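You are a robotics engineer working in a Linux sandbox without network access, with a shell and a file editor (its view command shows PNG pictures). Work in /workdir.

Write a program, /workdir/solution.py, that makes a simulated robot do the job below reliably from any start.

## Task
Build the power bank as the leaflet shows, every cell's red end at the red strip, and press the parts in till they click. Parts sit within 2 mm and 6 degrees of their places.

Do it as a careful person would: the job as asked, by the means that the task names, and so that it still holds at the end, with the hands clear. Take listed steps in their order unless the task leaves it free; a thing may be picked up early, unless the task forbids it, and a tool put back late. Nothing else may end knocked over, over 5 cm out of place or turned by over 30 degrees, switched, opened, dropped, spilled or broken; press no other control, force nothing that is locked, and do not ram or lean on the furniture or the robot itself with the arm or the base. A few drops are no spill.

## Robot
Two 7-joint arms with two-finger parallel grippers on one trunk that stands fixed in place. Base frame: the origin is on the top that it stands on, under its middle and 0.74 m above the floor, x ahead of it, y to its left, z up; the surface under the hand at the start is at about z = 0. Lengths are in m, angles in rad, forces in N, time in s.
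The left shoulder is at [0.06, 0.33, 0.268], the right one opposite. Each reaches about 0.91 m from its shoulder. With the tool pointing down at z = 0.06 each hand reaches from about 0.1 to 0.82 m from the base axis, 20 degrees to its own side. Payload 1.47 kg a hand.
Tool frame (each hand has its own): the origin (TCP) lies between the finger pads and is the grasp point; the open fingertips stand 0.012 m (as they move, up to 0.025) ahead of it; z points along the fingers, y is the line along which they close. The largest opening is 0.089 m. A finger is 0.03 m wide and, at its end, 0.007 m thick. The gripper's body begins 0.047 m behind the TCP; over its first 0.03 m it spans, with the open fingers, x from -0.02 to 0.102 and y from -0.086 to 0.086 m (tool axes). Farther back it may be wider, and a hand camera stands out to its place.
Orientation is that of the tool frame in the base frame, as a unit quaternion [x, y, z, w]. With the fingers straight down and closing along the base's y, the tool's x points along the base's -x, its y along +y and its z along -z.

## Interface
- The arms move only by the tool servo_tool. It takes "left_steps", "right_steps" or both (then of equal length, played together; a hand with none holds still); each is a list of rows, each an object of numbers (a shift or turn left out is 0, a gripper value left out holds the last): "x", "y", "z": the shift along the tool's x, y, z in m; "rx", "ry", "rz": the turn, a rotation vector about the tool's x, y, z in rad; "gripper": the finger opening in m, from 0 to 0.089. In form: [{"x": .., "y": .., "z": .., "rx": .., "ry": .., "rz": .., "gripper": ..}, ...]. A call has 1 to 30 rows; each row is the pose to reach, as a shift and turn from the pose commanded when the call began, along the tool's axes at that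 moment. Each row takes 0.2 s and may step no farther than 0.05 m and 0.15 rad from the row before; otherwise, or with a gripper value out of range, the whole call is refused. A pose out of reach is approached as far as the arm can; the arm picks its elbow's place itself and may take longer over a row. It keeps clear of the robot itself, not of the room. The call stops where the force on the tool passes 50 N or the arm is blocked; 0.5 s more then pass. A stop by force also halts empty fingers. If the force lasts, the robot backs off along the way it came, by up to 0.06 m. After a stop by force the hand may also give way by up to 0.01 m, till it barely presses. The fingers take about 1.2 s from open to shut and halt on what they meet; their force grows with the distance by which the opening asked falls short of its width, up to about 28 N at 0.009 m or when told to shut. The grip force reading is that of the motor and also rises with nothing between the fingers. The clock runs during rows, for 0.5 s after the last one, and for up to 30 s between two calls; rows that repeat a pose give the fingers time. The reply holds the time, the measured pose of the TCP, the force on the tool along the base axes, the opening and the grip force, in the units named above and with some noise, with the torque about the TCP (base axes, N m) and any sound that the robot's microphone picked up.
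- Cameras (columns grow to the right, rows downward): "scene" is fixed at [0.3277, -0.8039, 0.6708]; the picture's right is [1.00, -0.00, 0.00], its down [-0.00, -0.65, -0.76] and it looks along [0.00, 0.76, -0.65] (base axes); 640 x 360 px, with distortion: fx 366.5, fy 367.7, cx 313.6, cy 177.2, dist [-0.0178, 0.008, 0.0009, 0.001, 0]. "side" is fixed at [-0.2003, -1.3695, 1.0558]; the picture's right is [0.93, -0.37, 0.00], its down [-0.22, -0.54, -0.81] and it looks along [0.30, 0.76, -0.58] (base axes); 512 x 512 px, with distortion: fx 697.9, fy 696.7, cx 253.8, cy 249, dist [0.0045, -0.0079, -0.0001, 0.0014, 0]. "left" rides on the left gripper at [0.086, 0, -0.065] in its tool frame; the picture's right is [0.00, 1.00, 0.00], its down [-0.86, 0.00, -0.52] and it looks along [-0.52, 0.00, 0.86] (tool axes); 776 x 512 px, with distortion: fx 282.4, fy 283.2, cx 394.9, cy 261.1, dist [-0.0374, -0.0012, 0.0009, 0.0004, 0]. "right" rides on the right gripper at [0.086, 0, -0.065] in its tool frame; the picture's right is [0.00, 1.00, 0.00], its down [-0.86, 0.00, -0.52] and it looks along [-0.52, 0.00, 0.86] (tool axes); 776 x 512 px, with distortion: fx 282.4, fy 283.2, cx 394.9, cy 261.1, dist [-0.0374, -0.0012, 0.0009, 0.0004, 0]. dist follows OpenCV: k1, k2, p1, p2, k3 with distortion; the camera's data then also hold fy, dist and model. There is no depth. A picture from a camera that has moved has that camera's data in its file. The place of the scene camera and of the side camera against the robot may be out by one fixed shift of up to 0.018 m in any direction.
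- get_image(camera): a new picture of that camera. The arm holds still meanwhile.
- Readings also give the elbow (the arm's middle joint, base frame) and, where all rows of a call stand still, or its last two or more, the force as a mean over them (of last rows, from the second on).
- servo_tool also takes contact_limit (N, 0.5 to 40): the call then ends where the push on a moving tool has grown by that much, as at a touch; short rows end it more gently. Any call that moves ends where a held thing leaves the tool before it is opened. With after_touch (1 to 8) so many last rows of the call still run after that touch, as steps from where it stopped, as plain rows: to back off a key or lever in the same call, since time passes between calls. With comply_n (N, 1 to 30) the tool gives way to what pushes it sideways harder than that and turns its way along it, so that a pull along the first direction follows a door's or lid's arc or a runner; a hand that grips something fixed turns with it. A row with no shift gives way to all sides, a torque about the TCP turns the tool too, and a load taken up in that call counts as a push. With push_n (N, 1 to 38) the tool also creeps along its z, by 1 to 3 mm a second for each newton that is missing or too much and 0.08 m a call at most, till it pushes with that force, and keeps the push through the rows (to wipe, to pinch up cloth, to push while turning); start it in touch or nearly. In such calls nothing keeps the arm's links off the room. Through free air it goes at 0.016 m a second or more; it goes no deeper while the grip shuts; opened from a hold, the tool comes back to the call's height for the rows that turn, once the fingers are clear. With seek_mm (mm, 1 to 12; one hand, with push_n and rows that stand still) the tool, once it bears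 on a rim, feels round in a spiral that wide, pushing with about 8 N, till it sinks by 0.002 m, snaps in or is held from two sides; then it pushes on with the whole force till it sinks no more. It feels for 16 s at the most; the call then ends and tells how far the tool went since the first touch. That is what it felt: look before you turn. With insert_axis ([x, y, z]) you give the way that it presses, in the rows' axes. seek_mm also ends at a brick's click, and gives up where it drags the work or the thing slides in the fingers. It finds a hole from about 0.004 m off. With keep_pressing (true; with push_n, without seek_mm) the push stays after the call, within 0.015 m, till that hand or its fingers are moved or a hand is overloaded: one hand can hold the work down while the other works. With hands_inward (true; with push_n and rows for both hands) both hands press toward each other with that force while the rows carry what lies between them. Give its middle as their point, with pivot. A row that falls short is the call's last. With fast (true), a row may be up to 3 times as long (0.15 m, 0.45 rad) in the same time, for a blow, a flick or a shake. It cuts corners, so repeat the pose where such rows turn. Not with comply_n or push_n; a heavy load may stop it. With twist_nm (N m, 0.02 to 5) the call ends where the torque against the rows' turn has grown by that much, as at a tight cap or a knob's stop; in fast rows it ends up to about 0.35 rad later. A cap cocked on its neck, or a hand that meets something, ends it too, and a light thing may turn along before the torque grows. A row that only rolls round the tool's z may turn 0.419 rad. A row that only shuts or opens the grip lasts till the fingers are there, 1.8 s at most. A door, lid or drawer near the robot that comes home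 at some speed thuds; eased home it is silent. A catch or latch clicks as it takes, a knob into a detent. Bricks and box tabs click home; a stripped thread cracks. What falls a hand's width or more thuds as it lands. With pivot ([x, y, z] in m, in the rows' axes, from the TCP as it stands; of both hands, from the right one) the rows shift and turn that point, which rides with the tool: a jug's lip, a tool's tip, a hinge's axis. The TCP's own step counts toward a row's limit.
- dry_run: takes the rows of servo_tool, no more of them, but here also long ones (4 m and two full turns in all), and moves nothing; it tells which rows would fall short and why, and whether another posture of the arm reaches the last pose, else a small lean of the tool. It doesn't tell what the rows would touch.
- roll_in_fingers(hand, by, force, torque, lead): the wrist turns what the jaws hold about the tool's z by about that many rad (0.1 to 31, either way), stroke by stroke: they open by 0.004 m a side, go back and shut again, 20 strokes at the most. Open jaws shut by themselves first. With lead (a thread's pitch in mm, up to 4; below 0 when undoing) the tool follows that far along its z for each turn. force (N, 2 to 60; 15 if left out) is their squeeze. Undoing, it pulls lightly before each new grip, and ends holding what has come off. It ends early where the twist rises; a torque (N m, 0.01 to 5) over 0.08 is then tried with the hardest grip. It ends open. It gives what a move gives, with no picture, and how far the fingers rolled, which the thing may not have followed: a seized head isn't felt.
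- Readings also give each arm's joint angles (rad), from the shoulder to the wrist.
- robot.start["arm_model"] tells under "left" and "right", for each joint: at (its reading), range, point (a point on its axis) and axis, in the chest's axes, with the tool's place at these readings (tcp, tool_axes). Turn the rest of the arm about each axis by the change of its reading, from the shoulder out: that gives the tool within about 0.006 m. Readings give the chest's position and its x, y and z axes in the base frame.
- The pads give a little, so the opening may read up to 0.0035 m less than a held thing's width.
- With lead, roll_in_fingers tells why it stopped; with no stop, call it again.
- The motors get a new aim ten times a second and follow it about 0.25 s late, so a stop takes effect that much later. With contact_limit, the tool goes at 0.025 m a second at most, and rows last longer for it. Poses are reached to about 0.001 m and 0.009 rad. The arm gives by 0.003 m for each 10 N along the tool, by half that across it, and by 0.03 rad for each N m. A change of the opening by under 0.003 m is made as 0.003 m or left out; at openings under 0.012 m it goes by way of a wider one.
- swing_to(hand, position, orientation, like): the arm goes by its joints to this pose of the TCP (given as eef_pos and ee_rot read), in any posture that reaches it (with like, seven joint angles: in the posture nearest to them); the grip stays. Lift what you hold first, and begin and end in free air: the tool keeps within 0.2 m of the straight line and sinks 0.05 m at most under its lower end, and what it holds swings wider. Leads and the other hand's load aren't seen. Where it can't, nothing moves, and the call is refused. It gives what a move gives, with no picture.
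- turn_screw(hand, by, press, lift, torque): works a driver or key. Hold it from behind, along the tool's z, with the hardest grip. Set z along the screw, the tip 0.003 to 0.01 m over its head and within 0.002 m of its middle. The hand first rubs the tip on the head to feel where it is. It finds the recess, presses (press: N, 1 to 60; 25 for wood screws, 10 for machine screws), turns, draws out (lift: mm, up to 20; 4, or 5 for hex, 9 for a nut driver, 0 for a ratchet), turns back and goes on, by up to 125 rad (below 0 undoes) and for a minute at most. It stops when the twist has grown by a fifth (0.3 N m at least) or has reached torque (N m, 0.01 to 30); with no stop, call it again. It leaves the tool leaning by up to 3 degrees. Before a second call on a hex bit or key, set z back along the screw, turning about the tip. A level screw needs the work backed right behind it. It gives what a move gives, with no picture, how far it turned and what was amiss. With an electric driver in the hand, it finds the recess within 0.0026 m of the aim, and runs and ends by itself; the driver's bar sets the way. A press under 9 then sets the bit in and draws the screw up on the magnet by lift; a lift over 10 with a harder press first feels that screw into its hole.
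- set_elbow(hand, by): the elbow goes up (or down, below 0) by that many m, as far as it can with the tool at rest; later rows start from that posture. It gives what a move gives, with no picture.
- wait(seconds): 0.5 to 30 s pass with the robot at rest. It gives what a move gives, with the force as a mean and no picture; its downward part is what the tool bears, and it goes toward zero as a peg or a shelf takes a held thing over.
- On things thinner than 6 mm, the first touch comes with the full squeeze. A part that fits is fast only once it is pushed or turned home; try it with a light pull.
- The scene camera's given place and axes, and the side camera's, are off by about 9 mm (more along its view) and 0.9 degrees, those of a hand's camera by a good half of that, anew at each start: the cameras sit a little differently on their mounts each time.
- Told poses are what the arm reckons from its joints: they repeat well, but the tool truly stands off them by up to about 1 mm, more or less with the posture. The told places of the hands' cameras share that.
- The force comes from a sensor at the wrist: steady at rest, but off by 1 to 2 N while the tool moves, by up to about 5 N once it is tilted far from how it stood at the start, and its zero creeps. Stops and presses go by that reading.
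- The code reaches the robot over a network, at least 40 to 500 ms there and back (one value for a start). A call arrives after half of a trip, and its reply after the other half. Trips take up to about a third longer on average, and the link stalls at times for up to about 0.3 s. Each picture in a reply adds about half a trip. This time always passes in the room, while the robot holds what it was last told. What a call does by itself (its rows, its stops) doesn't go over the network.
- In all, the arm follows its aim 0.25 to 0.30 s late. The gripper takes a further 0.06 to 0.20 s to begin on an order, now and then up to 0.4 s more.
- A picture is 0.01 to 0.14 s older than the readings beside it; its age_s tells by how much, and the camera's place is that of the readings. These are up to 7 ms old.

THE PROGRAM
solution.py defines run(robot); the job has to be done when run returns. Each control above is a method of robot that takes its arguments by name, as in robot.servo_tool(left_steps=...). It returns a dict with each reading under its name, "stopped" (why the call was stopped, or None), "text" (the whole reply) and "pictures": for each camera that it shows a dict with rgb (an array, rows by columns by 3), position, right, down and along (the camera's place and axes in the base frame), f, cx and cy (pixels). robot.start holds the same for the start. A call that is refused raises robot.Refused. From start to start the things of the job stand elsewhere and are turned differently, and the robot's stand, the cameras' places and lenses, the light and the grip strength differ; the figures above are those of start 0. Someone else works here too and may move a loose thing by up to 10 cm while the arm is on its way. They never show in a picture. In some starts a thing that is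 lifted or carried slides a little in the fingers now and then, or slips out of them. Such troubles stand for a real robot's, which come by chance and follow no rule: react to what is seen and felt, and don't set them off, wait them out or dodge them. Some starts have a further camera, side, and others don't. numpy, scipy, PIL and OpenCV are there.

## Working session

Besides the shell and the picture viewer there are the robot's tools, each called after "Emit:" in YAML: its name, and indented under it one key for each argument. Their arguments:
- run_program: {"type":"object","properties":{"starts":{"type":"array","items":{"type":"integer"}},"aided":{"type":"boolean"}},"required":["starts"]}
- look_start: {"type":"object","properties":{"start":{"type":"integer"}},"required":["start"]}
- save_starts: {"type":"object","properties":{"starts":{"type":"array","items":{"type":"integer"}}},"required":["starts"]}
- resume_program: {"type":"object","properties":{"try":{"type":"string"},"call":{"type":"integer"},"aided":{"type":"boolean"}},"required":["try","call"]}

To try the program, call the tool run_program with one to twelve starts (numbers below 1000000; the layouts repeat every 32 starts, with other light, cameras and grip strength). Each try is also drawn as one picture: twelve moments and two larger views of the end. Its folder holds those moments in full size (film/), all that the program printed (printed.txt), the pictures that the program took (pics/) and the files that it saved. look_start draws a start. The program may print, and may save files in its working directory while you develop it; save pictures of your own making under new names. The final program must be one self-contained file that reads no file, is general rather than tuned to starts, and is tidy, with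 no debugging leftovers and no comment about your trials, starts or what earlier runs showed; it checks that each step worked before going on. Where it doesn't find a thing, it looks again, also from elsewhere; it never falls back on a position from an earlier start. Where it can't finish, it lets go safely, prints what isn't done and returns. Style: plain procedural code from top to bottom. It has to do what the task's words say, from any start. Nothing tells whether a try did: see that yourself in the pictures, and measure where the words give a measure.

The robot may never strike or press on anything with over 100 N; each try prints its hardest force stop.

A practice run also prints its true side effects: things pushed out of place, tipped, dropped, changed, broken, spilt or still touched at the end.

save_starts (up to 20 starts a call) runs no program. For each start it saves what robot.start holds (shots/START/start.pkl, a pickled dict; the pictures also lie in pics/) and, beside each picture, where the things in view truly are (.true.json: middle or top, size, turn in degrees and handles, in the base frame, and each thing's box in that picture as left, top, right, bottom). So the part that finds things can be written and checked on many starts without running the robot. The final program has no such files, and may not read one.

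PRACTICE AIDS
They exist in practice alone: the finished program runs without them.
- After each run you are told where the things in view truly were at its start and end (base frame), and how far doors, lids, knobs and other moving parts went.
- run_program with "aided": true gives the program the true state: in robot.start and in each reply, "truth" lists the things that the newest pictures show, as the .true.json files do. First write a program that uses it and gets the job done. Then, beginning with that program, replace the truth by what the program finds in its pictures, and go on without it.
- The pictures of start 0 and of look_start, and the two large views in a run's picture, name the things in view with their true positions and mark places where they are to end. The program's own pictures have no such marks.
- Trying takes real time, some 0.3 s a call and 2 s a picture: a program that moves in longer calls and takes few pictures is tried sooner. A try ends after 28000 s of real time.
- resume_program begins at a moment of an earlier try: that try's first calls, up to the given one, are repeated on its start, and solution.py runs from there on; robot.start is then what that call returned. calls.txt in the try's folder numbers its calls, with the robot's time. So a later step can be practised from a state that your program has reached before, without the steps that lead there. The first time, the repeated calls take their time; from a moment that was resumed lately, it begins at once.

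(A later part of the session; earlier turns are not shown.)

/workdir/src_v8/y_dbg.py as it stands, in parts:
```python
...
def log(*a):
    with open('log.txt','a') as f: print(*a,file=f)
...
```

```bash
cd /workdir && sed -n 325,410p runs/049_start132/log.txt | sed 's/  */ /g' | cut -c1-220
```

```text
 mv 286 r t420 at [ 282.6 -106. 106.7] miss [-0.5 -0.2 -3.3 -4.2 4.2 -2.1] F [0.2 0.1 0.1] op 0.0 q -0.3 0.4 1.3 2.3 2.6 -0.9 -0.2
 view 53 right after lens
 after 
plan key call 287 t420 right cost 20.9 w4 room 23.6 gap 16 p1 [ 264.5 -427.2 23. ] r226 tw-0.8 lean 0.00 0.00
 mv 289 r t424 at [358.2 6.1 93.2] miss [ 0.2 0. -0.7 -5.7 -0. -3.5] F [ 0.2 -0.2 0.4] op 88.8 q 0.2 0.8 1.0 1.7 2.4 -1.1 -0.1
 view 54 right key
 case 16 [-0.6 0.2 0.3 -0.1] view 54
plan key call 290 t424 right cost 21.1 w4 room 23.6 gap 16 p1 [ 264.5 -427.2 23. ] r226 tw-0.8 lean 0.00 0.00
 mv 291 r t425 at [359.1 6.4 109.8] miss [ 1. 0.3 -0.2 -3.1 -1.4 -2.8] F [0.3 0. 0.2] op 88.8 q 0.2 0.8 1.0 1.7 2.4 -1.1 -0.1
 mv 293 r t430 at [ 241.2 -361.1 126.2] miss [-0.2 -0. -0.7 -1.2 -1.6 -2.8] F [0.3 0.1 0.4] op 60.0 q -1.9 0.8 2.2 2.8 2.4 -1.0 -1.0
 view 55 right key
 mv 296 r t431 at [ 263.5 -427.5 126.9] miss [-1. -0.3 0. 5.6 0.9 -1.2] F [0.3 0.2 0.2] op 60.0 q -2.0 0.8 2.0 2.6 2.3 -1.1 -1.3
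 view 56 right key
 found key 0.78 [ 263. -425.7 23. ] 109
 close 0.035 [ 263.6 -427. 22.3] 110 s1.00 ;
plan key call 297 t431 right cost 20.4 w4 room 23.2 gap 16 p1 [ 263.6 -427. 22.3] r226 tw-0.8 lean 0.00 0.00
 mv 300 r t433 at [ 263.7 -427.1 126.8] miss [-0.6 0.1 -0.1 1.7 0.3 -0.9] F [0.3 0.1 0.1] op 16.0 q -2.0 0.8 2.0 2.6 2.3 -1.1 -1.3
 mv 301 r t434 at [ 262.9 -426.8 85.9] miss [-0.7 0.2 -0.3 3.9 2.1 -1.6] F [0.2 0.2 0.3] op 16.0 q -1.9 0.8 1.8 2.7 2.2 -1.0 -1.2
 mv 302 r t437 at [ 262.9 -426.9 40.8] miss [-0.7 0.1 -0.4 2.8 0.5 -1.6] F [0.3 0.1 0.4] op 16.0 {'contact_limit': 4} q -1.8 0.7 1.6 2.7 2.1 -0.8 -1.1
 short [ 0.4 -0.6 -0.4] False
 mv 303 r t438 at [ 262.9 -426.9 40.8] miss [-0.6 0.1 -0.3 2.2 0.4 -1.3] F [0.4 0. 0.4] op 4.0 q -1.8 0.7 1.6 2.7 2.1 -0.8 -1.1
 mv 304 r t440 at [ 263.3 -426.7 71.2] miss [-0. 0.3 0.1 1.8 0.3 -1. ] F [0.5 0.1 0.1] op 4.0 q -1.9 0.8 1.8 2.7 2.1 -0.9 -1.2
 mv 305 r t441 at [ 263.4 -426.9 94. ] miss [ 0.1 0.1 0.5 -0.5 -3. 0.1] F [0.2 0.2 0. ] op 4.0 q -1.9 0.8 1.9 2.7 2.2 -1.0 -1.2
 mv 306 r t445 at [ 357.8 -104.2 92.4] miss [-0.3 0.8 -1.1 0. -0. 0.1] F [0.4 0.1 0.2] op 4.0 q -0.2 0.7 1.2 2.1 2.4 -1.0 -0.2
 view 57 right key
 held [0. 0. 0. 0. 0. 0.] s0.00 op 4.0 
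 case 0 [ 0. 0. 0. -0.] view 57
 mv 308 r t446 at [ 358.1 -105.5 76.8] miss [ 0. -0.5 -0.7 -0. -2.8 1.5] F [0.6 0. 0.3] op 4.0 q -0.2 0.7 1.2 2.1 2.3 -0.9 -0.2
 mv 309 r t449 at [ 358.2 -105.4 55.2] miss [ 0.1 -0.4 -0.7 -0. -2.8 0.1] F [0.6 0. 0.3] op 4.0 {'contact_limit': 3} q -0.2 0.7 1.1 2.1 2.3 -0.9 -0.1
 in above -0.7 [0.4 0.2 2.7 0. ] [0.6 0. 0.3] call 309
 mv 310 r t450 at [ 358.1 -105.4 55.3] miss [ 0. -0.3 -0.5 -0. -2.3 1.5] F [ 0.5 -0.1 0.2] op 14.0 q -0.2 0.7 1.1 2.1 2.3 -0.9 -0.1
 mv 311 r t451 at [ 358. -105.2 88.8] miss [-0.1 -0. -0.7 -0. -1.8 -0.2] F [ 0.2 -0.2 0. ] op 14.0 q -0.2 0.7 1.2 2.1 2.4 -1.0 -0.2
 mv 312 r t452 at [ 357.7 -105.1 93.2] miss [-0.4 0.1 -0.3 -0. -1.4 1.2] F [0.5 0.2 0.1] op 14.0 q -0.2 0.7 1.2 2.1 2.4 -1.0 -0.2
 mv 314 r t453 at [ 357.7 -105.2 93.1] miss [-0.4 0.2 -0.4 -0. 0. 1.5] F [ 0.6 -0.1 0.2] op 14.0 q -0.2 0.7 1.2 2.1 2.4 -1.0 -0.2
 mv 315 r t454 at [ 357.7 -105.2 93. ] miss [-0.3 0.2 -0.4 0. -0. -0.2] F [0.5 0. 0.2] op 0.0 q -0.2 0.7 1.2 2.1 2.4 -1.0 -0.2
 mv 316 r t455 at [ 358.4 -105.3 69.8] miss [ 0.3 0.1 -0.7 -0. 0. 1.5] F [0.2 0.1 0.2] op 0.0 q -0.2 0.7 1.2 2.1 2.3 -0.9 -0.1
 mv 317 r t457 at [ 358.3 -104.9 58.2] miss [ 0.2 0.5 4.7 -0. 0. 1.5] F [ 0.3 -0.3 1.1] op 0.0 {'contact_limit': 3} STOP q -0.2 0.7 1.1 2.1 2.3 -0.9 -0.1
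 press key True proud -0.3
 mv 318 r t459 at [ 358.5 -104.8 57.7] miss [ 0.2 0.1 -0.5 -1.4 -1.4 0. ] F [-1.5 -1.6 9.8] op 0.0 {'push_n': 10} q -0.2 0.7 1.1 2.1 2.3 -0.9 -0.1
 push 10 0 57.7
 mv 319 r t460 at [ 358.2 -106.2 105.7] miss [ 0.1 -0.8 -4.3 1.4 -1.4 0.1] F [0.4 0.1 0.1] op 0.0 q -0.3 0.6 1.2 2.1 2.4 -1.0 -0.2
 view 58 right after key
 after 
plan cell call 320 t460 left cost 20.8 w65 room 20.4 gap 77 p0 [284. 389.3 12. ] r232 tw1.3 lean 0.00 0.00
 mv 321 r t461 at [ 357.9 -105.6 110.2] miss [-0.2 -0. 0.2 -0.3 -2.5 0.1] F [ 0.1 -0.2 0.2] op 0.0 q -0.3 0.6 1.2 2.0 2.4 -1.0 -0.2
 mv 323 r t467 at [ 101.3 -686.2 222.8] miss [-2.1 1.2 2.8 -4.5 6.3 -3.3] F [0.5 0. 0.3] op 0.0 q -2.3 0.9 1.4 1.7 2.5 -1.6 -2.4
 mv 325 l t472 at [342.5 389.5 111.7] miss [-1.5 0.2 -2.2 1.4 4.2 2.8] F [ 0.2 0.5 -0.3] op 76.4 q -2.6 0.6 2.3 2.8 -0.6 0.9 1.8
 view 59 left cell
 mv 328 l t473 at [284.1 389.4 114. ] miss [0.1 0.1 0.1 1.4 1.4 2.8] F [ 0. 0.3 -0.3] op 76.4 q -2.7 0.9 2.4 3.0 -0.7 1.1 1.8
 view 60 left cell
 found cell 0.77 [286. 387.3 12. ] 90
 close 0.035 [286.5 388.9 12.4] 92 s1.00 ;
plan cell call 329 t473 left cost 20.2 w65 room 18.7 gap 77 p0 [286.5 388.9 12.4] r234 tw1.3 lean 0.00 0.00
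 mv 332 l t475 at [284.4 389.3 114.1] miss [ 0.4 -0. 0.2 1.1 4. 2.3] F [ 0.6 0.6 -0.1] op 76.4 q -2.7 0.9 2.4 3.0 -0.7 1.1 1.8
 mv 333 l t476 at [286.3 389. 74.8] miss [-0.2 0.1 0.5 -1.5 4.2 -1.6] F [ 0.2 0.2 -0.1] op 76.4 q -2.3 1.3 1.9 2.9 -1.2 1.4 2.2
 mv 334 l t479 at [286.6 389. 51.7] miss [ 0.1 0.1 22.4 -0. 2.8 -4.4] F [0.4 0.5 0.1] op 76.4 {'contact_limit': 4} left hand out of reach, approached as far as the arm can: row 6 (row 6: the arm would meet the robot's bo
!! 334 left left hand out of reach, approached as far as the arm can: row 6 (row 6: the arm would meet the robot's body; short by 0.004 m and 0.0 rad) None
 short [-0.1 -0. 22.4] True
 MISSED op 76.4
 mv 335 l t480 at [286.8 389. 50.5] miss [ 0.3 0.1 -1.2 -0. 2.3 -3.5] F [ 0.3 0.6 -0.1] op 76.4 q -2.2 1.9 1.7 2.9 -1.5 1.9 2.3
 mv 336 l t481 at [286.4 388.6 86.1] miss [-0.2 -0.3 -0.4 0. -1. -2.8] F [ 0.2 0.4 -0.1] op 76.4 q -2.2 1.7 1.9 2.9 -1.3 1.8 2.3
 mv 337 l t482 at [286.7 388.6 109.9] miss [ 0.1 -0.3 -0.1 0. -0.8 -2.2] F [ 0.5 0.5 -0.1] op 76.4 q -2.2 1.7 2.0 2.9 -1.2 1.8 2.3
 look round LOST [286.5 388.9 12.4]
 mv 339 l t489 at [315.8 362.2 119.1] miss [ 0.2 0.1 0. -2.1 5.9 4.5] F [0.7 0.4 0.4] op 88.4 q -1.9 1.7 2.0 2.8 -1.2 1.8 -1.0
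 mv 340 l t490 at [318.5 359. 120. ] miss [ 0.1 0.1 0. -3.6 2.6 2.8] F [0.4 0.5 0. ] op 88.4 q -1.9 1.7 2.0 2.8 -1.2 1.9 -1.3
 view 61 left cell
 mv 343 l t494 at [320.7 368.4 119.7] miss [-0. 0.3 -0.3 1.3 -2.5 5.5] F [0.1 0.2 0. ] op 88.4 q -2.0 1.5 2.0 2.8 -1.2 1.7 0.1
 view 62 left cell
 mv 346 l t499 at [306.3 423.6 120.4] miss [ 0. -0.1 0.4 1.1 5.5 1.4] F [0.3 0.4 0.1] op 88.4 q -2.3 1.3 2.0 2.8 -1.1 1.5 1.7
 view 63 left cell
 mv 349 l t503 at [300.3 430.4 119.6] miss [ 0.5 -0.2 -0.4 0.4 2. -1.4] F [0.2 0.2 0. ] op 88.4 q -2.5 1.1 2.1 2.8 -0.9 1.3 3.0
 view 64 left cell
 located cell s0.82 [284.5 389.6 13.4] yaw -92 tilt 108 None view 61
 close 0 [285.6 389.7 12.9] 92 s0.99 ;
plan cell call 350 t503 left cost 0.9 w65 room 25.6 gap 77 p0 [285.6 389.7 12.9] r235 tw1.3 lean 0.00 0.00
 mv 352 l t514 at [285.3 397. 114.7] miss [-0.1 0.3 -0.1 -2.8 -2.9 2.3] F [0.3 0.5 0.1] op 76.4 q -2.4 1.3 2.1 2.9 -1.0 1.4 2.1
 view 65 left cell
 still there [0. 0. 0.] 0.60
plan cell call 353 t514 left cost 0.6 w65 room 25.6 gap 77 p0 [285.6 389.7 12.9] r235 tw1.3 lean 0.00 0.00
 mv 356 l t515 at [285.3 397.1 114.7] miss [-0.1 0.3 -0.1 -2.2 -2.3 4.7] F [0.4 0.5 0. ] op 76.4 q -2.4 1.3 2.1 2.9 -1.0 1.4 2.1
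 mv 357 l t517 at [285.3 396.3 74.4] miss [-0.1 -0.4 -0.4 -4.2 -1.5 5.1] F [0.4 0.5 0.2] op 76.4 q -2.4 1.4 1.9 2.9 -1.2 1.4 2.2
 mv 358 l t519 at [285.6 397.3 52.1] miss [ 0.2 0.6 22.3 1.4 1.4 -3.3] F [ 0.2 0.2 -0.1] op 76.4 {'contact_limit': 4} left hand out of reach, approached as far as the arm can: row 6 (row 6: the arm would meet the robot's
!! 358 left left hand out of reach, approached as far as the arm can: row 6 (row 6: the arm would meet the robot's body; short by 0.005 m and 0.0 rad) None
 short [-0.6 -0.2 22.3] True
 MISSED op 76.4
 mv 359 l t520 at [285.7 397.2 52.2] miss [ 0.3 0.4 0.1 1.1 1.1 -2.7] F [ 0.1 0.3 -0.1] op 76.4 q -2.3 1.7 1.7 2.9 -1.5 1.8 2.3
```

```bash
cd /workdir && grep -n ' mv [0-9]* l \|swing' runs/049_start132/log.txt | sed 's/  */ /g' | awk '{printf "%s %s %s %s ", $2,$3,$4,$5; s=index($0,"at ["); e=index($0,"] miss"); printf "%s ", substr($0,s,e-s+1); print substr($0,index($0," q "))}' | head -75
```

```text
swing 1 l t4 1 1: swing 1 l t4 [-0.29, -0.51, -0.01, 2.25, -0.0, 1.4, 0.0] [-0.3 0.7 -0.1] 
swing 2 r t7 2 2: swing 2 r t7 [-0.29, -0.51, -0.01, 2.25, -0.0, 1.4, 0.0] [ 0.1 -0.2 0.1] 
mv 6 l t15 at [209.2 36.1 319.7]  q 0.4 -0.7 0.5 2.3 0.3 1.4 -0.3
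mv 9 l t17 at [370. 216.8 319.8]  q 0.0 -0.6 0.2 2.3 0.1 1.3 -0.1
mv 12 l t20 at [363.3 459.2 320.8]  q -0.3 -0.6 -0.0 2.3 -0.0 1.3 0.0
mv 15 l t23 at [178.7 636.7 320.4]  q -0.7 -0.6 -0.3 2.3 -0.2 1.3 0.2
mv 18 l t26 at [102.9 687.2 220.3]  q -0.8 -0.1 -0.6 2.1 -0.0 1.4 0.0
mv 56 l t78 at [366.4 26. 200.7]  q 0.3 -0.1 0.5 2.2 0.0 1.0 -0.0
mv 57 l t79 at [318.6 -20.6 200.1]  q 0.4 -0.1 0.5 2.2 0.1 1.0 -0.0
mv 60 l t85 at [318.9 -20.7 129.8]  q 0.4 0.0 0.5 2.3 -0.0 0.8 -2.3
mv 63 l t89 at [319.2 -21.4 109.8]  q 0.5 0.1 0.4 2.3 -0.0 0.7 -0.8
mv 66 l t91 at [319.5 -91.1 120.2]  q 0.6 0.2 0.4 2.1 -0.1 0.8 0.1
mv 69 l t94 at [318.8 49.3 119.2]  q 0.5 -0.1 0.3 2.5 0.1 0.7 -0.0
mv 72 l t96 at [319. -21.5 129.8]  q 0.5 0.0 0.4 2.3 -0.0 0.8 0.8
mv 75 l t100 at [319.3 -21.1 109.6]  q 0.6 0.1 0.4 2.3 -0.0 0.7 2.3
mv 78 l t137 at [291.9 446. 119.3]  q 0.1 -0.7 -0.6 2.9 -0.5 0.9 -1.9
mv 81 l t141 at [287.6 454.8 119. ]  q -0.2 -0.6 -0.3 2.9 -0.3 0.9 -0.6
mv 84 l t145 at [251.9 504.7 119.2]  q -0.7 -0.6 -0.1 2.9 -0.1 0.8 0.8
mv 87 l t149 at [245.1 512.5 119.5]  q -1.0 -0.6 0.2 2.9 0.2 0.8 2.2
mv 90 l t162 at [352.9 -3.2 91.9]  q -0.2 0.2 1.0 2.3 -0.3 0.7 2.7
mv 92 l t162 at [353.4 -2.6 109.9]  q -0.2 0.2 1.1 2.3 -0.2 0.8 2.6
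mv 94 l t166 at [451.9 233.9 125. ]  q -0.5 -0.1 0.8 2.4 0.1 0.8 1.8
mv 97 l t167 at [447.5 303.6 125.3]  q -0.6 -0.1 0.7 2.5 0.1 0.8 1.6
mv 101 l t169 at [447.5 303. 124.5]  q -0.6 -0.1 0.7 2.5 0.1 0.8 1.6
mv 102 l t170 at [447.3 309.3 83.9]  q -0.6 -0.0 0.7 2.5 0.0 0.6 1.6
mv 103 l t174 at [446.5 310. 38.9]  q -0.6 0.1 0.6 2.5 -0.2 0.5 1.8
mv 104 l t175 at [446.8 310.1 39.1]  q -0.6 0.1 0.6 2.5 -0.2 0.5 1.8
mv 105 l t176 at [446.8 309.4 69.3]  q -0.6 0.0 0.6 2.5 -0.0 0.6 1.7
mv 106 l t178 at [446.7 309.5 92.4]  q -0.6 -0.0 0.6 2.5 0.0 0.7 1.6
mv 107 l t181 at [353.5 -2.5 91. ]  q -0.2 0.2 1.0 2.3 -0.3 0.7 2.7
mv 109 l t182 at [355.6 -2.2 74.3]  q -0.1 0.3 1.0 2.3 -0.4 0.7 2.7
mv 110 l t185 at [354.5 -3.1 55.5]  q -0.1 0.4 0.9 2.3 -0.5 0.7 2.8
mv 111 l t186 at [354.5 -3.1 55.5]  q -0.1 0.4 0.9 2.3 -0.5 0.7 2.8
mv 112 l t187 at [354.3 -2.8 86.5]  q -0.1 0.3 1.0 2.3 -0.4 0.8 2.7
mv 113 l t188 at [354.5 -2.6 91. ]  q -0.2 0.3 1.0 2.3 -0.4 0.8 2.7
mv 115 l t189 at [354.3 -3. 91.2]  q -0.2 0.3 1.0 2.3 -0.3 0.7 2.7
mv 116 l t190 at [354.3 -2.9 91.1]  q -0.2 0.3 1.0 2.3 -0.3 0.7 2.7
mv 117 l t191 at [354.5 -2.4 68.4]  q -0.1 0.3 1.0 2.3 -0.4 0.7 2.7
mv 118 l t193 at [354.8 -2.6 56.2]  q -0.1 0.4 0.9 2.3 -0.5 0.7 2.8
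mv 119 l t195 at [355.5 -3.1 55.9]  q -0.1 0.4 0.9 2.3 -0.5 0.7 2.8
mv 120 l t196 at [354.8 -2.4 105.9]  q -0.2 0.2 1.1 2.3 -0.2 0.8 2.6
mv 123 l t204 at [284. 5.6 91.3]  q -0.6 0.7 1.6 2.4 -0.9 1.0 0.0
mv 125 l t205 at [284.3 5. 110.4]  q -0.7 0.7 1.7 2.4 -0.8 1.0 0.0
mv 127 l t209 at [405.1 377.5 124. ]  q -1.9 1.1 1.8 2.5 -1.1 1.3 -0.8
mv 130 l t210 at [408.3 306.9 124.1]  q -1.7 1.0 1.9 2.5 -1.0 1.3 -0.7
mv 134 l t212 at [408.2 307.1 124. ]  q -1.7 1.0 1.8 2.5 -1.0 1.3 -0.7
mv 135 l t214 at [405.4 308.4 83.9]  q -1.6 1.0 1.7 2.6 -1.1 1.2 -0.7
mv 136 l t217 at [406. 308.5 39.2]  q -1.6 1.0 1.5 2.6 -1.3 1.1 -0.6
mv 137 l t218 at [406.3 308.6 39.2]  q -1.6 1.0 1.5 2.6 -1.3 1.1 -0.6
mv 138 l t220 at [406.4 308.8 69. ]  q -1.6 1.0 1.7 2.6 -1.2 1.2 -0.6
mv 139 l t221 at [404.9 308.2 92.1]  q -1.7 1.0 1.8 2.6 -1.1 1.2 -0.7
mv 140 l t224 at [284.4 -3.4 92.5]  q -0.6 0.7 1.6 2.4 -0.9 1.0 0.1
mv 142 l t226 at [283.3 -3. 76.3]  q -0.5 0.7 1.5 2.4 -1.0 1.0 0.1
mv 143 l t228 at [283.6 -3.3 60.6]  q -0.5 0.7 1.5 2.4 -1.0 0.9 0.1
mv 144 l t231 at [284.1 -3.5 55. ]  q -0.4 0.7 1.4 2.4 -1.0 0.9 0.1
mv 145 l t232 at [284.2 -3.5 55. ]  q -0.4 0.7 1.4 2.4 -1.0 0.9 0.1
mv 146 l t233 at [283.3 -3.3 54.8]  q -0.4 0.7 1.4 2.4 -1.0 0.9 0.1
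mv 147 l t234 at [283.8 -3.3 87.4]  q -0.5 0.7 1.6 2.4 -0.9 1.0 0.1
mv 149 l t235 at [282.4 -1.7 90.6]  q -0.6 0.7 1.6 2.4 -0.9 1.0 0.1
mv 150 l t236 at [282.2 -2.1 90.9]  q -0.6 0.7 1.6 2.4 -0.9 1.0 0.1
mv 151 l t237 at [282.6 -2.3 68.8]  q -0.5 0.7 1.5 2.4 -1.0 0.9 0.1
mv 152 l t240 at [282.5 -2.8 56.4]  q -0.5 0.7 1.4 2.4 -1.0 0.9 0.1
mv 153 l t241 at [282.6 -2.9 56.2]  q -0.5 0.7 1.4 2.4 -1.0 0.9 0.1
mv 154 l t242 at [283.6 -2.5 106.6]  q -0.6 0.7 1.6 2.4 -0.9 1.0 0.1
mv 157 l t249 at [102.3 687.1 218.9]  q -2.9 0.9 1.8 2.1 -0.6 1.7 0.6
mv 158 l t250 at [101.9 687.3 218.8]  q -2.9 0.9 1.8 2.1 -0.6 1.7 0.6
swing 160 r t258 1 170: swing 160 r t258 [-2.5, 0.45, 2.2, 2.07, 2.48, -0.94, -2.49] [-0.2 -0.2 0.3] 
mv 325 l t472 at [342.5 389.5 111.7]  q -2.6 0.6 2.3 2.8 -0.6 0.9 1.8
mv 328 l t473 at [284.1 389.4 114. ]  q -2.7 0.9 2.4 3.0 -0.7 1.1 1.8
mv 332 l t475 at [284.4 389.3 114.1]  q -2.7 0.9 2.4 3.0 -0.7 1.1 1.8
mv 333 l t476 at [286.3 389. 74.8]  q -2.3 1.3 1.9 2.9 -1.2 1.4 2.2
mv 334 l t479 at [286.6 389. 51.7]  q -2.2 1.9 1.7 2.9 -1.5 1.9 2.3
mv 335 l t480 at [286.8 389. 50.5]  q -2.2 1.9 1.7 2.9 -1.5 1.9 2.3
mv 336 l t481 at [286.4 388.6 86.1]  q -2.2 1.7 1.9 2.9 -1.3 1.8 2.3
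mv 337 l t482 at [286.7 388.6 109.9]  q -2.2 1.7 2.0 2.9 -1.2 1.8 2.3
```

```bash
cd /workdir && cat > t15.py <<'E'
import glob,re,numpy as np
for d in sorted(glob.glob('runs/04[089]_start*')+glob.glob('runs/045_start*')):
    post={'l':0,'r':0};rows=[]
    for l in open(d+'/log.txt'):
        m=re.match(r' swing (\d+) (\w) t\d+ \[(.*?)\]',l)
        if m:
            q=np.array(eval(m[3]));post[m[2]]=0 if q[5]>0 else 1
        m=re.match(r' mv (\d+) (\w) .* q ([-\d. ]+)$',l)
        if m:
            q=np.array(m[3].split(),float);rows.append((int(m[1]),m[2],post[m[2]],q,'out of reach' in l))
    o=[]
    for h in 'lr':
        for p in (0,1):
            Q=np.array([r[3] for r in rows if r[1]==h and r[2]==p])
            if len(Q): o.append('%s%d n%d q2max %.1f |q3|max %.1f drift %d short %d'%(h,p,len(Q),Q[:,1].max(),abs(Q[:,2]).max(),(abs(Q[:,2])>1.57).sum() if p==0 else (Q[:,5]>0).sum(),sum(r[4] for r in rows if r[1]==h and r[2]==p)))
    print(d[5:],' | '.join(o))
E
python3 t15.py
```

```text
040_start100 l0 n209 q2max 0.4 |q3|max 1.3 drift 0 short 0 | l1 n80 q2max 1.2 |q3|max 2.6 drift 0 short 0 | r0 n108 q2max 0.2 |q3|max 2.2 drift 31 short 0 | r1 n107 q2max 1.0 |q3|max 2.4 drift 0 short 0
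040_start103 l0 n153 q2max 0.2 |q3|max 0.9 drift 0 short 0 | l1 n47 q2max 0.9 |q3|max 2.4 drift 0 short 0 | r0 n198 q2max 1.0 |q3|max 2.6 drift 68 short 0 | r1 n24 q2max 0.9 |q3|max 2.1 drift 0 short 0
040_start110 l0 n39 q2max 0.9 |q3|max 1.1 drift 0 short 0 | l1 n17 q2max 0.8 |q3|max 2.5 drift 0 short 0 | r0 n215 q2max 0.7 |q3|max 2.3 drift 8 short 0 | r1 n159 q2max 1.2 |q3|max 2.4 drift 0 short 0
040_start112 l0 n210 q2max 1.0 |q3|max 2.5 drift 2 short 0 | l1 n16 q2max 0.7 |q3|max 2.4 drift 0 short 0 | r0 n85 q2max -0.1 |q3|max 1.1 drift 0 short 0 | r1 n101 q2max 1.1 |q3|max 2.3 drift 0 short 0
040_start113 l0 n39 q2max 0.8 |q3|max 1.1 drift 0 short 0 | r0 n260 q2max 0.8 |q3|max 2.0 drift 7 short 0 | r1 n108 q2max 1.1 |q3|max 2.2 drift 0 short 0
040_start114 l0 n208 q2max 0.7 |q3|max 2.6 drift 49 short 0 | r0 n130 q2max 1.0 |q3|max 2.6 drift 58 short 0 | r1 n184 q2max 1.2 |q3|max 2.9 drift 0 short 2
040_start115 l0 n169 q2max 0.3 |q3|max 1.1 drift 0 short 0 | l1 n75 q2max 1.1 |q3|max 2.2 drift 0 short 0 | r0 n36 q2max 0.2 |q3|max 1.0 drift 0 short 0 | r1 n160 q2max 0.9 |q3|max 2.4 drift 0 short 0
040_start116 l0 n61 q2max 0.8 |q3|max 1.1 drift 0 short 0 | r0 n282 q2max 0.7 |q3|max 1.8 drift 5 short 0 | r1 n84 q2max 1.1 |q3|max 3.0 drift 0 short 1
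040_start117 l0 n16 q2max 0.8 |q3|max 1.1 drift 0 short 0 | l1 n29 q2max 0.7 |q3|max 2.4 drift 0 short 0 | r0 n392 q2max 1.0 |q3|max 2.6 drift 22 short 0 | r1 n63 q2max 0.9 |q3|max 2.1 drift 0 short 0
040_start118 l0 n27 q2max 0.8 |q3|max 1.4 drift 0 short 0 | r0 n279 q2max 1.0 |q3|max 2.5 drift 123 short 0 | r1 n113 q2max 1.1 |q3|max 2.3 drift 0 short 0
040_start119 l0 n69 q2max 0.8 |q3|max 2.1 drift 3 short 0 | r0 n132 q2max 0.5 |q3|max 2.0 drift 9 short 0 | r1 n275 q2max 1.2 |q3|max 2.4 drift 0 short 1
040_start96 l0 n239 q2max 1.2 |q3|max 2.3 drift 33 short 0 | l1 n55 q2max 1.1 |q3|max 2.3 drift 0 short 1 | r0 n15 q2max 0.2 |q3|max 0.9 drift 0 short 0 | r1 n157 q2max 1.0 |q3|max 2.2 drift 0 short 0
045_start128 l0 n248 q2max 1.0 |q3|max 2.6 drift 17 short 0 | l1 n43 q2max 1.2 |q3|max 2.3 drift 0 short 0 | r0 n15 q2max 0.2 |q3|max 1.0 drift 0 short 0 | r1 n196 q2max 1.0 |q3|max 2.2 drift 0 short 0
045_start141 l0 n263 q2max 0.3 |q3|max 1.8 drift 4 short 0 | l1 n186 q2max 1.1 |q3|max 2.6 drift 4 short 1 | r0 n164 q2max 1.7 |q3|max 2.7 drift 116 short 0 | r1 n101 q2max 1.1 |q3|max 2.2 drift 0 short 0
045_start152 l0 n165 q2max 0.5 |q3|max 1.0 drift 0 short 0 | l1 n264 q2max 1.3 |q3|max 2.5 drift 0 short 0 | r0 n14 q2max 1.0 |q3|max 2.0 drift 1 short 0
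045_start153 l0 n62 q2max 0.8 |q3|max 1.1 drift 0 short 0 | l1 n51 q2max 1.1 |q3|max 2.2 drift 0 short 0 | r0 n294 q2max 0.6 |q3|max 1.8 drift 8 short 0 | r1 n48 q2max 0.9 |q3|max 2.1 drift 0 short 0
045_start154 l0 n114 q2max 0.6 |q3|max 1.3 drift 0 short 0 | l1 n15 q2max 0.9 |q3|max 2.4 drift 0 short 0 | r0 n32 q2max 1.5 |q3|max 2.7 drift 14 short 0 | r1 n167 q2max 1.0 |q3|max 2.5 drift 0 short 0
045_start155 l0 n108 q2max 1.1 |q3|max 1.9 drift 2 short 0 | l1 n16 q2max 0.8 |q3|max 2.1 drift 0 short 0 | r0 n455 q2max 1.5 |q3|max 2.8 drift 239 short 0 | r1 n88 q2max 1.1 |q3|max 2.2 drift 0 short 0
048_start156 l0 n38 q2max 0.8 |q3|max 1.9 drift 1 short 0 | r0 n239 q2max 0.7 |q3|max 2.3 drift 9 short 0 | r1 n126 q2max 1.0 |q3|max 2.5 drift 0 short 0
048_start157 l0 n30 q2max 0.8 |q3|max 1.1 drift 0 short 0 | l1 n35 q2max 0.9 |q3|max 2.4 drift 0 short 0 | r0 n366 q2max 1.5 |q3|max 2.4 drift 169 short 0 | r1 n87 q2max 0.9 |q3|max 2.3 drift 0 short 0
048_start158 l0 n141 q2max 1.0 |q3|max 2.4 drift 2 short 0 | l1 n34 q2max 1.0 |q3|max 1.7 drift 0 short 0 | r0 n127 q2max 0.2 |q3|max 2.2 drift 43 short 0 | r1 n193 q2max 1.1 |q3|max 2.2 drift 0 short 0
048_start159 l0 n276 q2max 1.5 |q3|max 2.3 drift 47 short 0 | l1 n16 q2max 0.8 |q3|max 2.1 drift 0 short 0 | r0 n190 q2max 0.4 |q3|max 1.3 drift 0 short 0 | r1 n88 q2max 0.9 |q3|max 2.3 drift 0 short 0
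048_start173 l0 n131 q2max 0.1 |q3|max 1.8 drift 6 short 0 | l1 n157 q2max 0.9 |q3|max 2.3 drift 0 short 0 | r0 n87 q2max 1.0 |q3|max 2.3 drift 5 short 0 | r1 n112 q2max 1.1 |q3|max 2.2 drift 0 short 0
048_start184 l0 n336 q2max 0.4 |q3|max 2.4 drift 37 short 0 | l1 n211 q2max 1.1 |q3|max 2.5 drift 0 short 0 | r0 n14 q2max 1.0 |q3|max 2.0 drift 1 short 0
048_start186 l0 n141 q2max 0.8 |q3|max 1.9 drift 27 short 0 | l1 n119 q2max 1.1 |q3|max 2.5 drift 0 short 0 | r0 n87 q2max 0.6 |q3|max 1.1 drift 0 short 0 | r1 n157 q2max 1.0 |q3|max 2.3 drift 0 short 0
048_start187 l0 n20 q2max 0.8 |q3|max 0.9 drift 0 short 0 | l1 n10 q2max 0.9 |q3|max 2.5 drift 0 short 0 | r0 n277 q2max 1.0 |q3|max 2.3 drift 43 short 0 | r1 n127 q2max 1.1 |q3|max 2.2 drift 0 short 0
049_start129 l0 n323 q2max 0.4 |q3|max 2.1 drift 16 short 0 | l1 n181 q2max 1.0 |q3|max 2.6 drift 0 short 0 | r0 n14 q2max 1.0 |q3|max 2.0 drift 1 short 0
049_start130 l0 n196 q2max 0.4 |q3|max 1.8 drift 7 short 0 | l1 n59 q2max 1.0 |q3|max 2.3 drift 0 short 0 | r0 n127 q2max 0.2 |q3|max 2.0 drift 24 short 0 | r1 n51 q2max 0.8 |q3|max 2.3 drift 0 short 0
049_start131 l0 n205 q2max 0.4 |q3|max 1.1 drift 0 short 0 | l1 n90 q2max 1.2 |q3|max 2.3 drift 0 short 0 | r0 n39 q2max 0.2 |q3|max 1.0 drift 0 short 0 | r1 n143 q2max 1.1 |q3|max 2.3 drift 0 short 0
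049_start132 l0 n323 q2max 2.0 |q3|max 2.4 drift 216 short 9 | l1 n78 q2max 1.2 |q3|max 2.4 drift 0 short 0 | r0 n107 q2max 0.2 |q3|max 2.1 drift 38 short 0 | r1 n112 q2max 1.0 |q3|max 2.4 drift 0 short 0
049_start133 l0 n267 q2max 0.8 |q3|max 1.5 drift 0 short 0 | l1 n42 q2max 0.9 |q3|max 2.2 drift 0 short 0 | r0 n62 q2max 1.1 |q3|max 2.5 drift 22 short 0 | r1 n69 q2max 1.0 |q3|max 2.2 drift 0 short 0
049_start134 l0 n240 q2max 0.9 |q3|max 2.0 drift 14 short 0 | l1 n74 q2max 0.9 |q3|max 2.1 drift 0 short 0 | r0 n125 q2max 1.2 |q3|max 2.7 drift 64 short 0 | r1 n25 q2max 0.9 |q3|max 2.1 drift 0 short 0
049_start135 l0 n151 q2max 0.2 |q3|max 0.9 drift 0 short 0 | l1 n82 q2max 1.2 |q3|max 2.4 drift 0 short 0 | r0 n190 q2max 0.8 |q3|max 2.6 drift 92 short 0 | r1 n28 q2max 0.9 |q3|max 2.1 drift 0 short 0
049_start136 l0 n39 q2max 0.9 |q3|max 1.3 drift 0 short 0 | r0 n270 q2max 1.3 |q3|max 2.7 drift 69 short 0 | r1 n108 q2max 1.1 |q3|max 2.2 drift 0 short 0
049_start137 l0 n20 q2max 0.8 |q3|max 1.1 drift 0 short 0 | l1 n29 q2max 0.9 |q3|max 2.4 drift 0 short 0 | r0 n327 q2max 0.6 |q3|max 2.0 drift 10 short 0 | r1 n70 q2max 0.8 |q3|max 2.2 drift 0 short 0
049_start138 l0 n333 q2max 0.5 |q3|max 2.1 drift 20 short 0 | l1 n125 q2max 1.1 |q3|max 2.4 drift 0 short 0 | r0 n14 q2max 1.0 |q3|max 2.0 drift 1 short 0
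049_start139 l0 n18 q2max 0.8 |q3|max 1.3 drift 0 short 0 | r0 n126 q2max 0.5 |q3|max 0.9 drift 0 short 0 | r1 n324 q2max 1.2 |q3|max 2.5 drift 0 short 0
049_start140 l0 n228 q2max 0.4 |q3|max 0.9 drift 0 short 0 | l1 n63 q2max 0.9 |q3|max 2.4 drift 0 short 0 | r0 n15 q2max 0.2 |q3|max 1.0 drift 0 short 0 | r1 n155 q2max 1.0 |q3|max 2.1 drift 0 short 0
```

```bash
cd /workdir && sed -n '/^plan bar/,/^plan cover/p' runs/049_start138/notes.txt | sed 's/  */ /g' | cut -c1-170; echo; sed -n '/^plan bar/,/LOST/p' runs/049_start138/log.txt | sed 's/  */ /g' | cut -c1-200 | head -50
```

```text
plan bar call 548 t841 left cost 20.8 w18 room 29.2 gap 30 p0 [217.5 -40.2 17. ] r402 tw-0.2 lean 0.00 0.00
 case 4 [-0.2 0.8 0.3 0. ] view 85
plan bar call 551 t847 left cost 20.7 w18 room 29.2 gap 30 p0 [217.5 -40.2 17. ] r402 tw-0.2 lean 0.00 0.00
 close 0.035 [217.8 -38.7 16.2] 102 s1.00 ;
plan bar call 558 t854 left cost 20.2 w18 room 28.4 gap 30 p0 [217.8 -38.7 16.2] r401 tw-0.2 lean 0.00 0.00
 short [-0.5 0.3 -0.3] False
 held [-0.2 1.4 1. -0. -0.2 0. ] s0.97 op 18.0 
 case 4 [-0.4 -0.6 0.2 0. ] view 88
 in above 0.5 [0. 0.4 3. 0. ] [-0.3 -0.1 0.3] call 571
 press bar True proud 2.1
 push 14 0 61.5
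 push 22 0 61.4
 push 30 0 61.3
 after 
 look round LOST [321.3 298.1 39.5]
 located bar s0.96 [323.2 297.8 36.6] yaw -90 tilt 8 None view 90
plan bar call 597 t905 left cost 9.6 w18 room -1.3 gap 30 p1 [323. 297.8 38.1] r265 tw1.7 lean 0.01 -0.14
 case 3 [ 0.7 0.1 0.3 -0. ] view 94
plan bar call 603 t933 left cost 9.2 w18 room -1.4 gap 30 p1 [323. 297.8 38.1] r265 tw1.7 lean 0.01 -0.14
 still there [0. 0. 0.] 0.68
plan bar call 607 t937 left cost 9.3 w18 room -1.4 gap 30 p1 [323. 297.8 38.1] r265 tw1.7 lean 0.01 -0.14
 drag [-68. 0.1 0. ] touch -1.3
 look round LOST [323. 297.8 38.1]
 located bar s0.97 [322.8 297.6 36.4] yaw -90 tilt 9 None view 96
plan bar call 652 t1000 left cost 11.6 w18 room -1.7 gap 30 p1 [322.5 297.6 37.9] r265 tw1.7 lean 0.02 -0.16
 still there [0. 0. 0.] 0.68
plan bar call 658 t1027 left cost 10.9 w18 room -1.7 gap 30 p1 [322.5 297.6 37.9] r265 tw1.7 lean 0.02 -0.16
 short [-0.2 0. 1.4] True
!! 665 left stopped in row 1 (left hand): the held thing left the tool; the commanded pose is now the measured one
 MISSED op 0.0
 look round LOST [322.5 297.6 37.9]
 located bar s0.97 [319.6 299. 36.5] yaw -90 tilt 0 None view 101
 close 0 [319.8 299.2 36.8] -90 s1.00 ;
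 press bar True proud 0.5
 push 14 0 60.8
 push 22 1 59.7
 after 
plan cover call 691 t1086 left cost 20.9 w16 room 66.5 gap 28 p0 [308. -20.2 20. ] r429 tw-0.4 lean 0.00 0.00

plan bar call 548 t841 left cost 20.8 w18 room 29.2 gap 30 p0 [217.5 -40.2 17. ] r402 tw-0.2 lean 0.00 0.00
 mv 550 l t847 at [320.5 306.2 81. ] miss [-0.7 0.4 0.2 -4.2 1.4 6.3] F [-0.1 0. 0. ] op 88.8 q -0.1 -0.5 0.3 2.9 0.2 0.7 -1.6
 view 85 left bar
 case 4 [-0.2 0.8 0.3 0. ] view 85
plan bar call 551 t847 left cost 20.7 w18 room 29.2 gap 30 p0 [217.5 -40.2 17. ] r402 tw-0.2 lean 0.00 0.00
 mv 552 l t848 at [320.2 306.2 110.1] miss [-0.8 0.3 0.1 -2. -0.3 5.1] F [ 0. 0. -0.1] op 88.8 q -0.1 -0.6 0.3 2.9 0.2 0.8 -1.6
 mv 554 l t852 at [202.7 28.5 124. ] miss [-0.2 0.2 0.2 2.8 0.3 3.1] F [-0.2 0. 0.1] op 60.0 q 0.2 -0.5 0.9 2.6 0.5 0.9 -0.6
 view 86 left bar
 mv 557 l t854 at [217.7 -41.1 124. ] miss [ 0.2 -0.9 0.2 2.5 3.1 3.1] F [-0.1 -0.1 0.1] op 60.0 q -0.1 -0.2 1.2 2.4 0.2 0.8 -0.4
 view 87 left bar
 found bar 0.91 [217.5 -37.7 17. ] 102
 close 0.035 [217.8 -38.7 16.2] 102 s1.00 ;
plan bar call 558 t854 left cost 20.2 w18 room 28.4 gap 30 p0 [217.8 -38.7 16.2] r401 tw-0.2 lean 0.00 0.00
 mv 561 l t856 at [217.5 -40.6 123.6] miss [-0. -0.2 -0.2 2.3 -0.3 0.9] F [-0.2 0. 0.2] op 30.0 q -0.1 -0.2 1.2 2.4 0.2 0.8 -0.4
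 mv 562 l t857 at [217.7 -39.1 83. ] miss [-0.1 -0.4 0. 2.8 0.3 3.6] F [0. 0.1 0. ] op 30.0 q -0.2 0.1 1.3 2.5 -0.2 0.6 -0.1
 mv 563 l t861 at [218.2 -39.3 34.7] miss [ 0.4 -0.6 -0.3 1.3 1.6 3.6] F [-0.3 0. 0.1] op 30.0 {'contact_limit': 4} q 0.1 0.3 1.0 2.5 -0.5 0.6 0.2
 mv 564 l t862 at [218.2 -39.2 37.7] miss [ 0.4 -0.5 -0.3 2.8 0.3 3.6] F [-0.1 0. 0.2] op 30.0 q 0.1 0.3 1.0 2.5 -0.5 0.6 0.2
 short [-0.5 0.3 -0.3] False
 mv 565 l t863 at [218.2 -39.2 37.6] miss [ 0.3 -0.4 -0.3 2.3 0.2 -5.6] F [-0.5 0. 0.1] op 18.0 q 0.1 0.3 1.0 2.5 -0.5 0.6 0.2
 mv 566 l t865 at [217.9 -38.6 68.1] miss [-0.1 0.3 0.2 1.8 0.2 -4.5] F [-0.2 -0.1 -0.2] op 18.0 q -0.1 0.2 1.2 2.5 -0.3 0.6 0.0
 mv 567 l t866 at [218.4 -38.8 80.7] miss [ 0.4 0.1 0.2 0.5 -1.4 2.7] F [0.1 0.1 0.2] op 18.0 q -0.1 0.1 1.3 2.5 -0.2 0.6 -0.1
 mv 568 l t870 at [321.2 297.3 79.7] miss [ 0.2 -0.3 -0.7 0. 2.8 0.7] F [-0.3 -0.1 -0.1] op 18.0 q -0.3 -0.5 0.5 2.9 0.3 0.7 -1.7
 view 88 left bar
 held [-0.2 1.4 1. -0. -0.2 0. ] s0.97 op 18.0 
 case 4 [-0.4 -0.6 0.2 0. ] view 88
 mv 570 l t871 at [321. 297.4 63.1] miss [ 0. 0.1 -0.3 -3.5 2.9 0.8] F [-0.1 0. 0. ] op 18.0 q -0.3 -0.4 0.5 3.0 0.3 0.6 -1.7
 mv 571 l t873 at [321.4 297.4 59.9] miss [ 0.4 0.1 0.5 -3.5 2.9 0.8] F [-0.3 -0.1 0.3] op 18.0 {'contact_limit': 3} STOP q -0.3 -0.4 0.5 3.0 0.3 0.6 -1.7
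 in above 0.5 [0. 0.4 3. 0. ] [-0.3 -0.1 0.3] call 571
 mv 572 l t874 at [321.4 297.4 59.9] miss [ 0. 0. 0. -0. 0. 0.] F [-0.3 0.1 0.1] op 28.1 q -0.3 -0.4 0.5 3.0 0.3 0.6 -1.7
 mv 573 l t875 at [321.6 297.4 75.5] miss [ 0.2 0. 0.1 0. -5.7 0. ] F [-0.1 -0.2 0. ] op 28.1 q -0.2 -0.5 0.4 2.9 0.3 0.6 -1.7
 mv 574 l t876 at [320.8 297.1 96.2] miss [-0.6 -0.3 0.2 0. -4.5 0. ] F [-0.2 -0.2 0.1] op 28.1 q -0.2 -0.6 0.4 2.9 0.3 0.7 -1.7
 mv 576 l t877 at [320.5 298.7 95.8] miss [-0.5 0.6 -0.2 -0. -2.8 0.7] F [-0.2 -0.2 0. ] op 28.1 q -0.2 -0.5 0.4 2.9 0.3 0.7 -1.7
 mv 577 l t879 at [320.5 298.8 95.8] miss [-0.4 0.6 -0.2 -0. -2.3 0.5] F [-0.3 -0.2 -0.1] op 0.0 q -0.2 -0.5 0.4 2.9 0.3 0.7 -1.7
 mv 578 l t880 at [320.5 298. 73.4] miss [-0.5 -0.1 0.4 -0. 0. 0.7] F [-0.4 -0.1 0. ] op 0.0 q -0.2 -0.5 0.4 3.0 0.3 0.6 -1.7
 mv 579 l t882 at [320.8 297.9 63.1] miss [-0.2 -0.2 7.1 -0. 0. 0.7] F [-0.4 0.2 0.9] op 0.0 {'contact_limit': 3} STOP q -0.2 -0.4 0.4 3.0 0.3 0.6 -1.7
 press bar True proud 2.1
 mv 580 l t883 at [321.8 297.6 61.5] miss [ 1. -0.3 -1.6 0. -2.8 0. ] F [-6. -1.1 14.3] op 0.0 {'push_n': 14} q -0.2 -0.4 0.4 3.0 0.3 0.6 -1.7
 push 14 0 61.5
 mv 581 l t884 at [321.9 297.6 61.4] miss [ 0.9 -0.2 -0.1 0. -2.3 0. ] F [-9.6 -0.8 22.7] op 0.0 {'push_n': 22} q -0.2 -0.4 0.4 3.0 0.3 0.6 -1.7
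 push 22 0 61.4
 mv 582 l t886 at [322. 297.6 61.3] miss [ 0.8 -0.2 -0.2 0. -1.8 0. ] F [-13.6 0.1 31.7] op 0.0 {'push_n': 30} q -0.2 -0.4 0.4 3.0 0.3 0.6 -1.7
 push 30 0 61.3
 mv 583 l t887 at [320.2 298.5 100.1] miss [-0.8 0.4 -9.9 -0. -2.8 0.7] F [-0.4 -0.1 0. ] op 0.0 q -0.2 -0.6 0.4 2.9 0.3 0.8 -1.7
 view 89 left after bar
 after 
 mv 585 l t888 at [319.9 298.4 109.2] miss [-0.9 0.2 -0.8 -0. -2.3 0.5] F [-0.2 -0.2 -0.1] op 0.0 q -0.2 -0.6 0.4 2.9 0.3 0.8 -1.7
 look round LOST [321.3 298.1 39.5]
plan bar call 597 t905 left cost 9.6 w18 room -1.3 gap 30 p1 [323. 297.8 38.1] r265 tw1.7 lean 0.01 -0.14
 mv 598 l t916 at [366.3 587.9 300.1] miss [ 0.4 0.2 0.1 2.3 2.1 -2.2] F [-0.1 -1. 0.2] op 88.8 q -1.0 -0.7 0.3 2.6 0.3 0.7 -0.2
 swing 599 l t921 [1.14, 0.44, -2.22, 2.07, -2.5, -0.93, 2.51] [ 0.2 -0.6 0.1] 
```

```bash
cd /workdir && for s in 129 131 136 140; do echo "=== $s"; grep -B9 -A1 MISSED runs/049_start$s/log.txt | sed 's/  */ /g' | sed 's/miss \[[^]]*\]//' | cut -c1-150; done
```

```text
=== 129
 view 60 left cell
 found cell 0.80 [314. 650.9 12. ] -65
 close 0.035 [313.6 648.6 15. ] -64 s1.00 ;
plan cell call 355 t530 left cost 20.2 w65 room 33.8 gap 77 p0 [313.6 648.6 15. ] r407 tw-2.0 lean 0.00 0.00
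 mv 358 l t533 at [311.5 649.1 113.4]  F [ 0.4 0.1 -0.3] op 76.3 q -1.2 -0.0 0.3 2.4 0.0 0.7 -2.0
 mv 359 l t534 at [313.8 648.4 77.6]  F [0.4 0. 0.1] op 76.3 q -1.1 0.1 0.2 2.5 -0.0 0.6 -2.0
 mv 360 l t537 at [313.1 648.2 31.4]  F [ 0.4 0. -0.1] op 76.3 {'contact_limit': 4} q -1.2 0.2 0.3 2.5 -0.1 0.5 -1.9
 short [-0.1 -0.6 -0.5] False
 mv 361 l t539 at [313.7 648.4 32.1]  F [ 0.3 0.1 -0.3] op 0.0 q -1.2 0.2 0.3 2.5 -0.1 0.5 -1.9
 MISSED op 0.0
 mv 362 l t541 at [313.7 648.4 32.2]  F [ 0.2 0.1 -0.2] op 76.9 q -1.2 0.2 0.3 2.5 -0.1 0.5 -1.9
--
 mv 594 l t960 at [239.9 401.1 113.5]  F [ 0.1 -0.1 0.4] op 72.5 q 1.8 0.4 -2.3 2.7 -2.8 -0.8 0.7
 view 93 left cell
 found cell 0.87 [220. 392.9 12. ] 94
 close 0.035 [221. 393.1 8.7] 93 s1.00 ;
plan cell call 595 t960 left cost 25.2 w65 room 0.9 gap 69 p1 [221. 393.1 8.7] r173 tw-1.9 lean 0.00 0.00
 mv 598 l t962 at [240. 402. 113.7]  F [-0.1 0.3 0. ] op 69.8 q 1.8 0.4 -2.3 2.7 -2.8 -0.8 0.7
 mv 599 l t964 at [221.5 392.9 71.1]  F [0. 0.3 0.3] op 69.8 q 1.7 0.3 -2.3 2.8 -2.7 -0.6 0.7
 mv 600 l t967 at [220.6 393.3 30.1]  F [-1.3 0.6 0.8] op 69.1 {'contact_limit': 4} STOP q 1.4 0.1 -1.9 2.8 -2.8 -0.4 0.8
 short [ 0.2 -0.4 4.5] True
 MISSED op 69.1
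 mv 601 l t968 at [220.4 393.3 30.3]  F [-1.5 0.4 0.3] op 69.1 q 1.4 0.1 -1.9 2.8 -2.8 -0.4 0.8
--
 mv 630 l t1046 at [270.1 474.6 160.9]  F [0.5 0.3 0.8] op 69.8 q -2.4 0.6 1.9 2.4 2.7 -1.0 0.2
 mv 631 l t1050 at [224.6 433.1 103.1]  F [0.2 0. 0.9] op 69.8 q -2.2 0.6 1.6 2.5 2.8 -0.9 1.3
 view 99 left cell
 still there [0. 0. 0.] 0.60
plan cell call 632 t1050 left cost 5.5 w65 room 1.9 gap 69 p-1 [220.8 390.5 9.2] r171 tw-1.9 lean -0.38 0.13
 mv 635 l t1052 at [224.6 433.2 103.2]  F [0.2 0.1 1. ] op 69.8 q -2.2 0.6 1.6 2.5 2.8 -0.9 1.3
 mv 636 l t1053 at [219.4 414.9 66.9]  F [0.1 0. 1.2] op 69.8 q -2.1 0.6 1.5 2.6 2.7 -0.8 1.3
 mv 637 l t1056 at [220.1 398.6 29.8]  F [-0.7 0.5 2.1] op 69.8 {'contact_limit': 4} STOP q -2.0 0.6 1.3 2.6 2.7 -0.6 1.4
 short [-0.4 -0.3 4.9] True
 MISSED op 69.8
 mv 638 l t1057 at [220.3 398.7 29.8]  F [-1.1 -0.1 1.9] op 69.1 q -2.0 0.6 1.3 2.6 2.7 -0.6 1.4
=== 131
 view 81 left cell
 found cell 0.79 [210. 440.5 12. ] 119
 close 0.035 [209.6 442.7 8.7] 117 s1.00 ;
plan cell call 499 t792 left cost 20.4 w65 room 49.4 gap 77 p-1 [209.6 442.7 8.7] r187 tw-1.7 lean 0.00 0.00
 mv 502 l t794 at [212.2 443.6 114. ]  F [ 1. -0.2 -0.1] op 77.2 q -2.6 0.5 2.2 2.7 2.6 -0.8 2.2
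 mv 503 l t795 at [209.1 442.7 70.5]  F [ 0.7 -0.1 0.3] op 77.2 q -2.5 0.4 2.1 2.8 2.6 -0.7 2.2
 mv 504 l t798 at [209.5 442.7 25.9]  F [ 0.5 -0.7 0.3] op 77.2 {'contact_limit': 4} q -2.0 0.2 1.6 2.8 2.6 -0.4 2.1
 short [ 0.1 -0.1 0.3] False
 mv 505 l t800 at [209.4 442.7 25.8]  F [ 0.4 -0.8 0.3] op 0.0 q -2.0 0.2 1.6 2.8 2.6 -0.4 2.1
 MISSED op 0.0
 mv 506 l t802 at [209.5 442.7 25.7]  F [ 0.5 -0.8 0.3] op 76.9 q -2.0 0.2 1.6 2.8 2.6 -0.4 2.1
=== 136
 mv 463 r t851 at [269. 119.5 114.2]  F [ 0.5 -0.3 -0.7] op 76.8 q 0.4 0.3 0.7 2.1 -0.3 0.8 -0.3
 view 76 right cell
 found cell 0.87 [268. 119.6 12. ] -86
 close 0.035 [267.4 119.3 12.7] -87 s1.00 ;
plan cell call 464 t851 right cost 20.2 w65 room 24.5 gap 77 p0 [267.4 119.3 12.7] r495 tw0.5 lean 0.00 0.00
 mv 467 r t854 at [269.2 119.4 114.5]  F [ 0.1 -0.5 -0.4] op 76.8 q 0.4 0.3 0.7 2.1 -0.3 0.8 -0.3
 mv 468 r t856 at [267.7 119.3 74.7]  F [ 0.2 0. -0.3] op 76.8 q 0.5 0.4 0.7 2.1 -0.4 0.7 -0.2
 mv 469 r t858 at [267.7 119.5 39.2]  F [ 0.1 -0.2 -0.6] op 76.8 {'contact_limit': 4} STOP q 0.5 0.5 0.6 2.1 -0.4 0.7 -0.2
 short [-0.2 -0.3 9.6] True
 MISSED op 76.8
 mv 470 r t860 at [267.7 119.5 39.2]  F [ 0. 0.1 -0.8] op 76.8 q 0.5 0.5 0.6 2.1 -0.4 0.7 -0.2
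=== 140
 mv 595 l t1003 at [303.8 471.5 111.2]  F [0. 0.2 0.3] op 76.5 q -0.5 -0.5 -0.1 2.9 -0.1 0.8 -2.1
 view 95 left cell
 found cell 0.83 [306.2 469.1 12. ] -90
 close 0.035 [306.1 470.6 8.7] -90 s1.00 ;
plan cell call 596 t1003 left cost 20.2 w65 room 60.6 gap 77 p0 [306.1 470.6 8.7] r283 tw-2.1 lean 0.00 0.00
 mv 599 l t1005 at [303.7 471.6 111. ]  F [0. 0.2 0.2] op 76.5 q -0.5 -0.5 -0.1 2.9 -0.1 0.8 -2.1
 mv 600 l t1006 at [306.1 469.7 70.7]  F [0.2 0.1 0.2] op 76.5 q -0.4 -0.3 -0.1 2.9 -0.1 0.6 -2.1
 mv 601 l t1009 at [305.8 471.2 34.8]  F [-0.4 0.2 0.9] op 76.5 {'contact_limit': 4} STOP q -0.4 -0.2 -0.1 2.9 -0.0 0.4 -2.1
 short [ 0.6 -0.3 9.2] True
 MISSED op 76.5
 mv 602 l t1010 at [306.1 471.2 34.8]  F [0. 0.2 0.4] op 76.5 q -0.4 -0.2 -0.1 2.9 -0.0 0.4 -2.1
```

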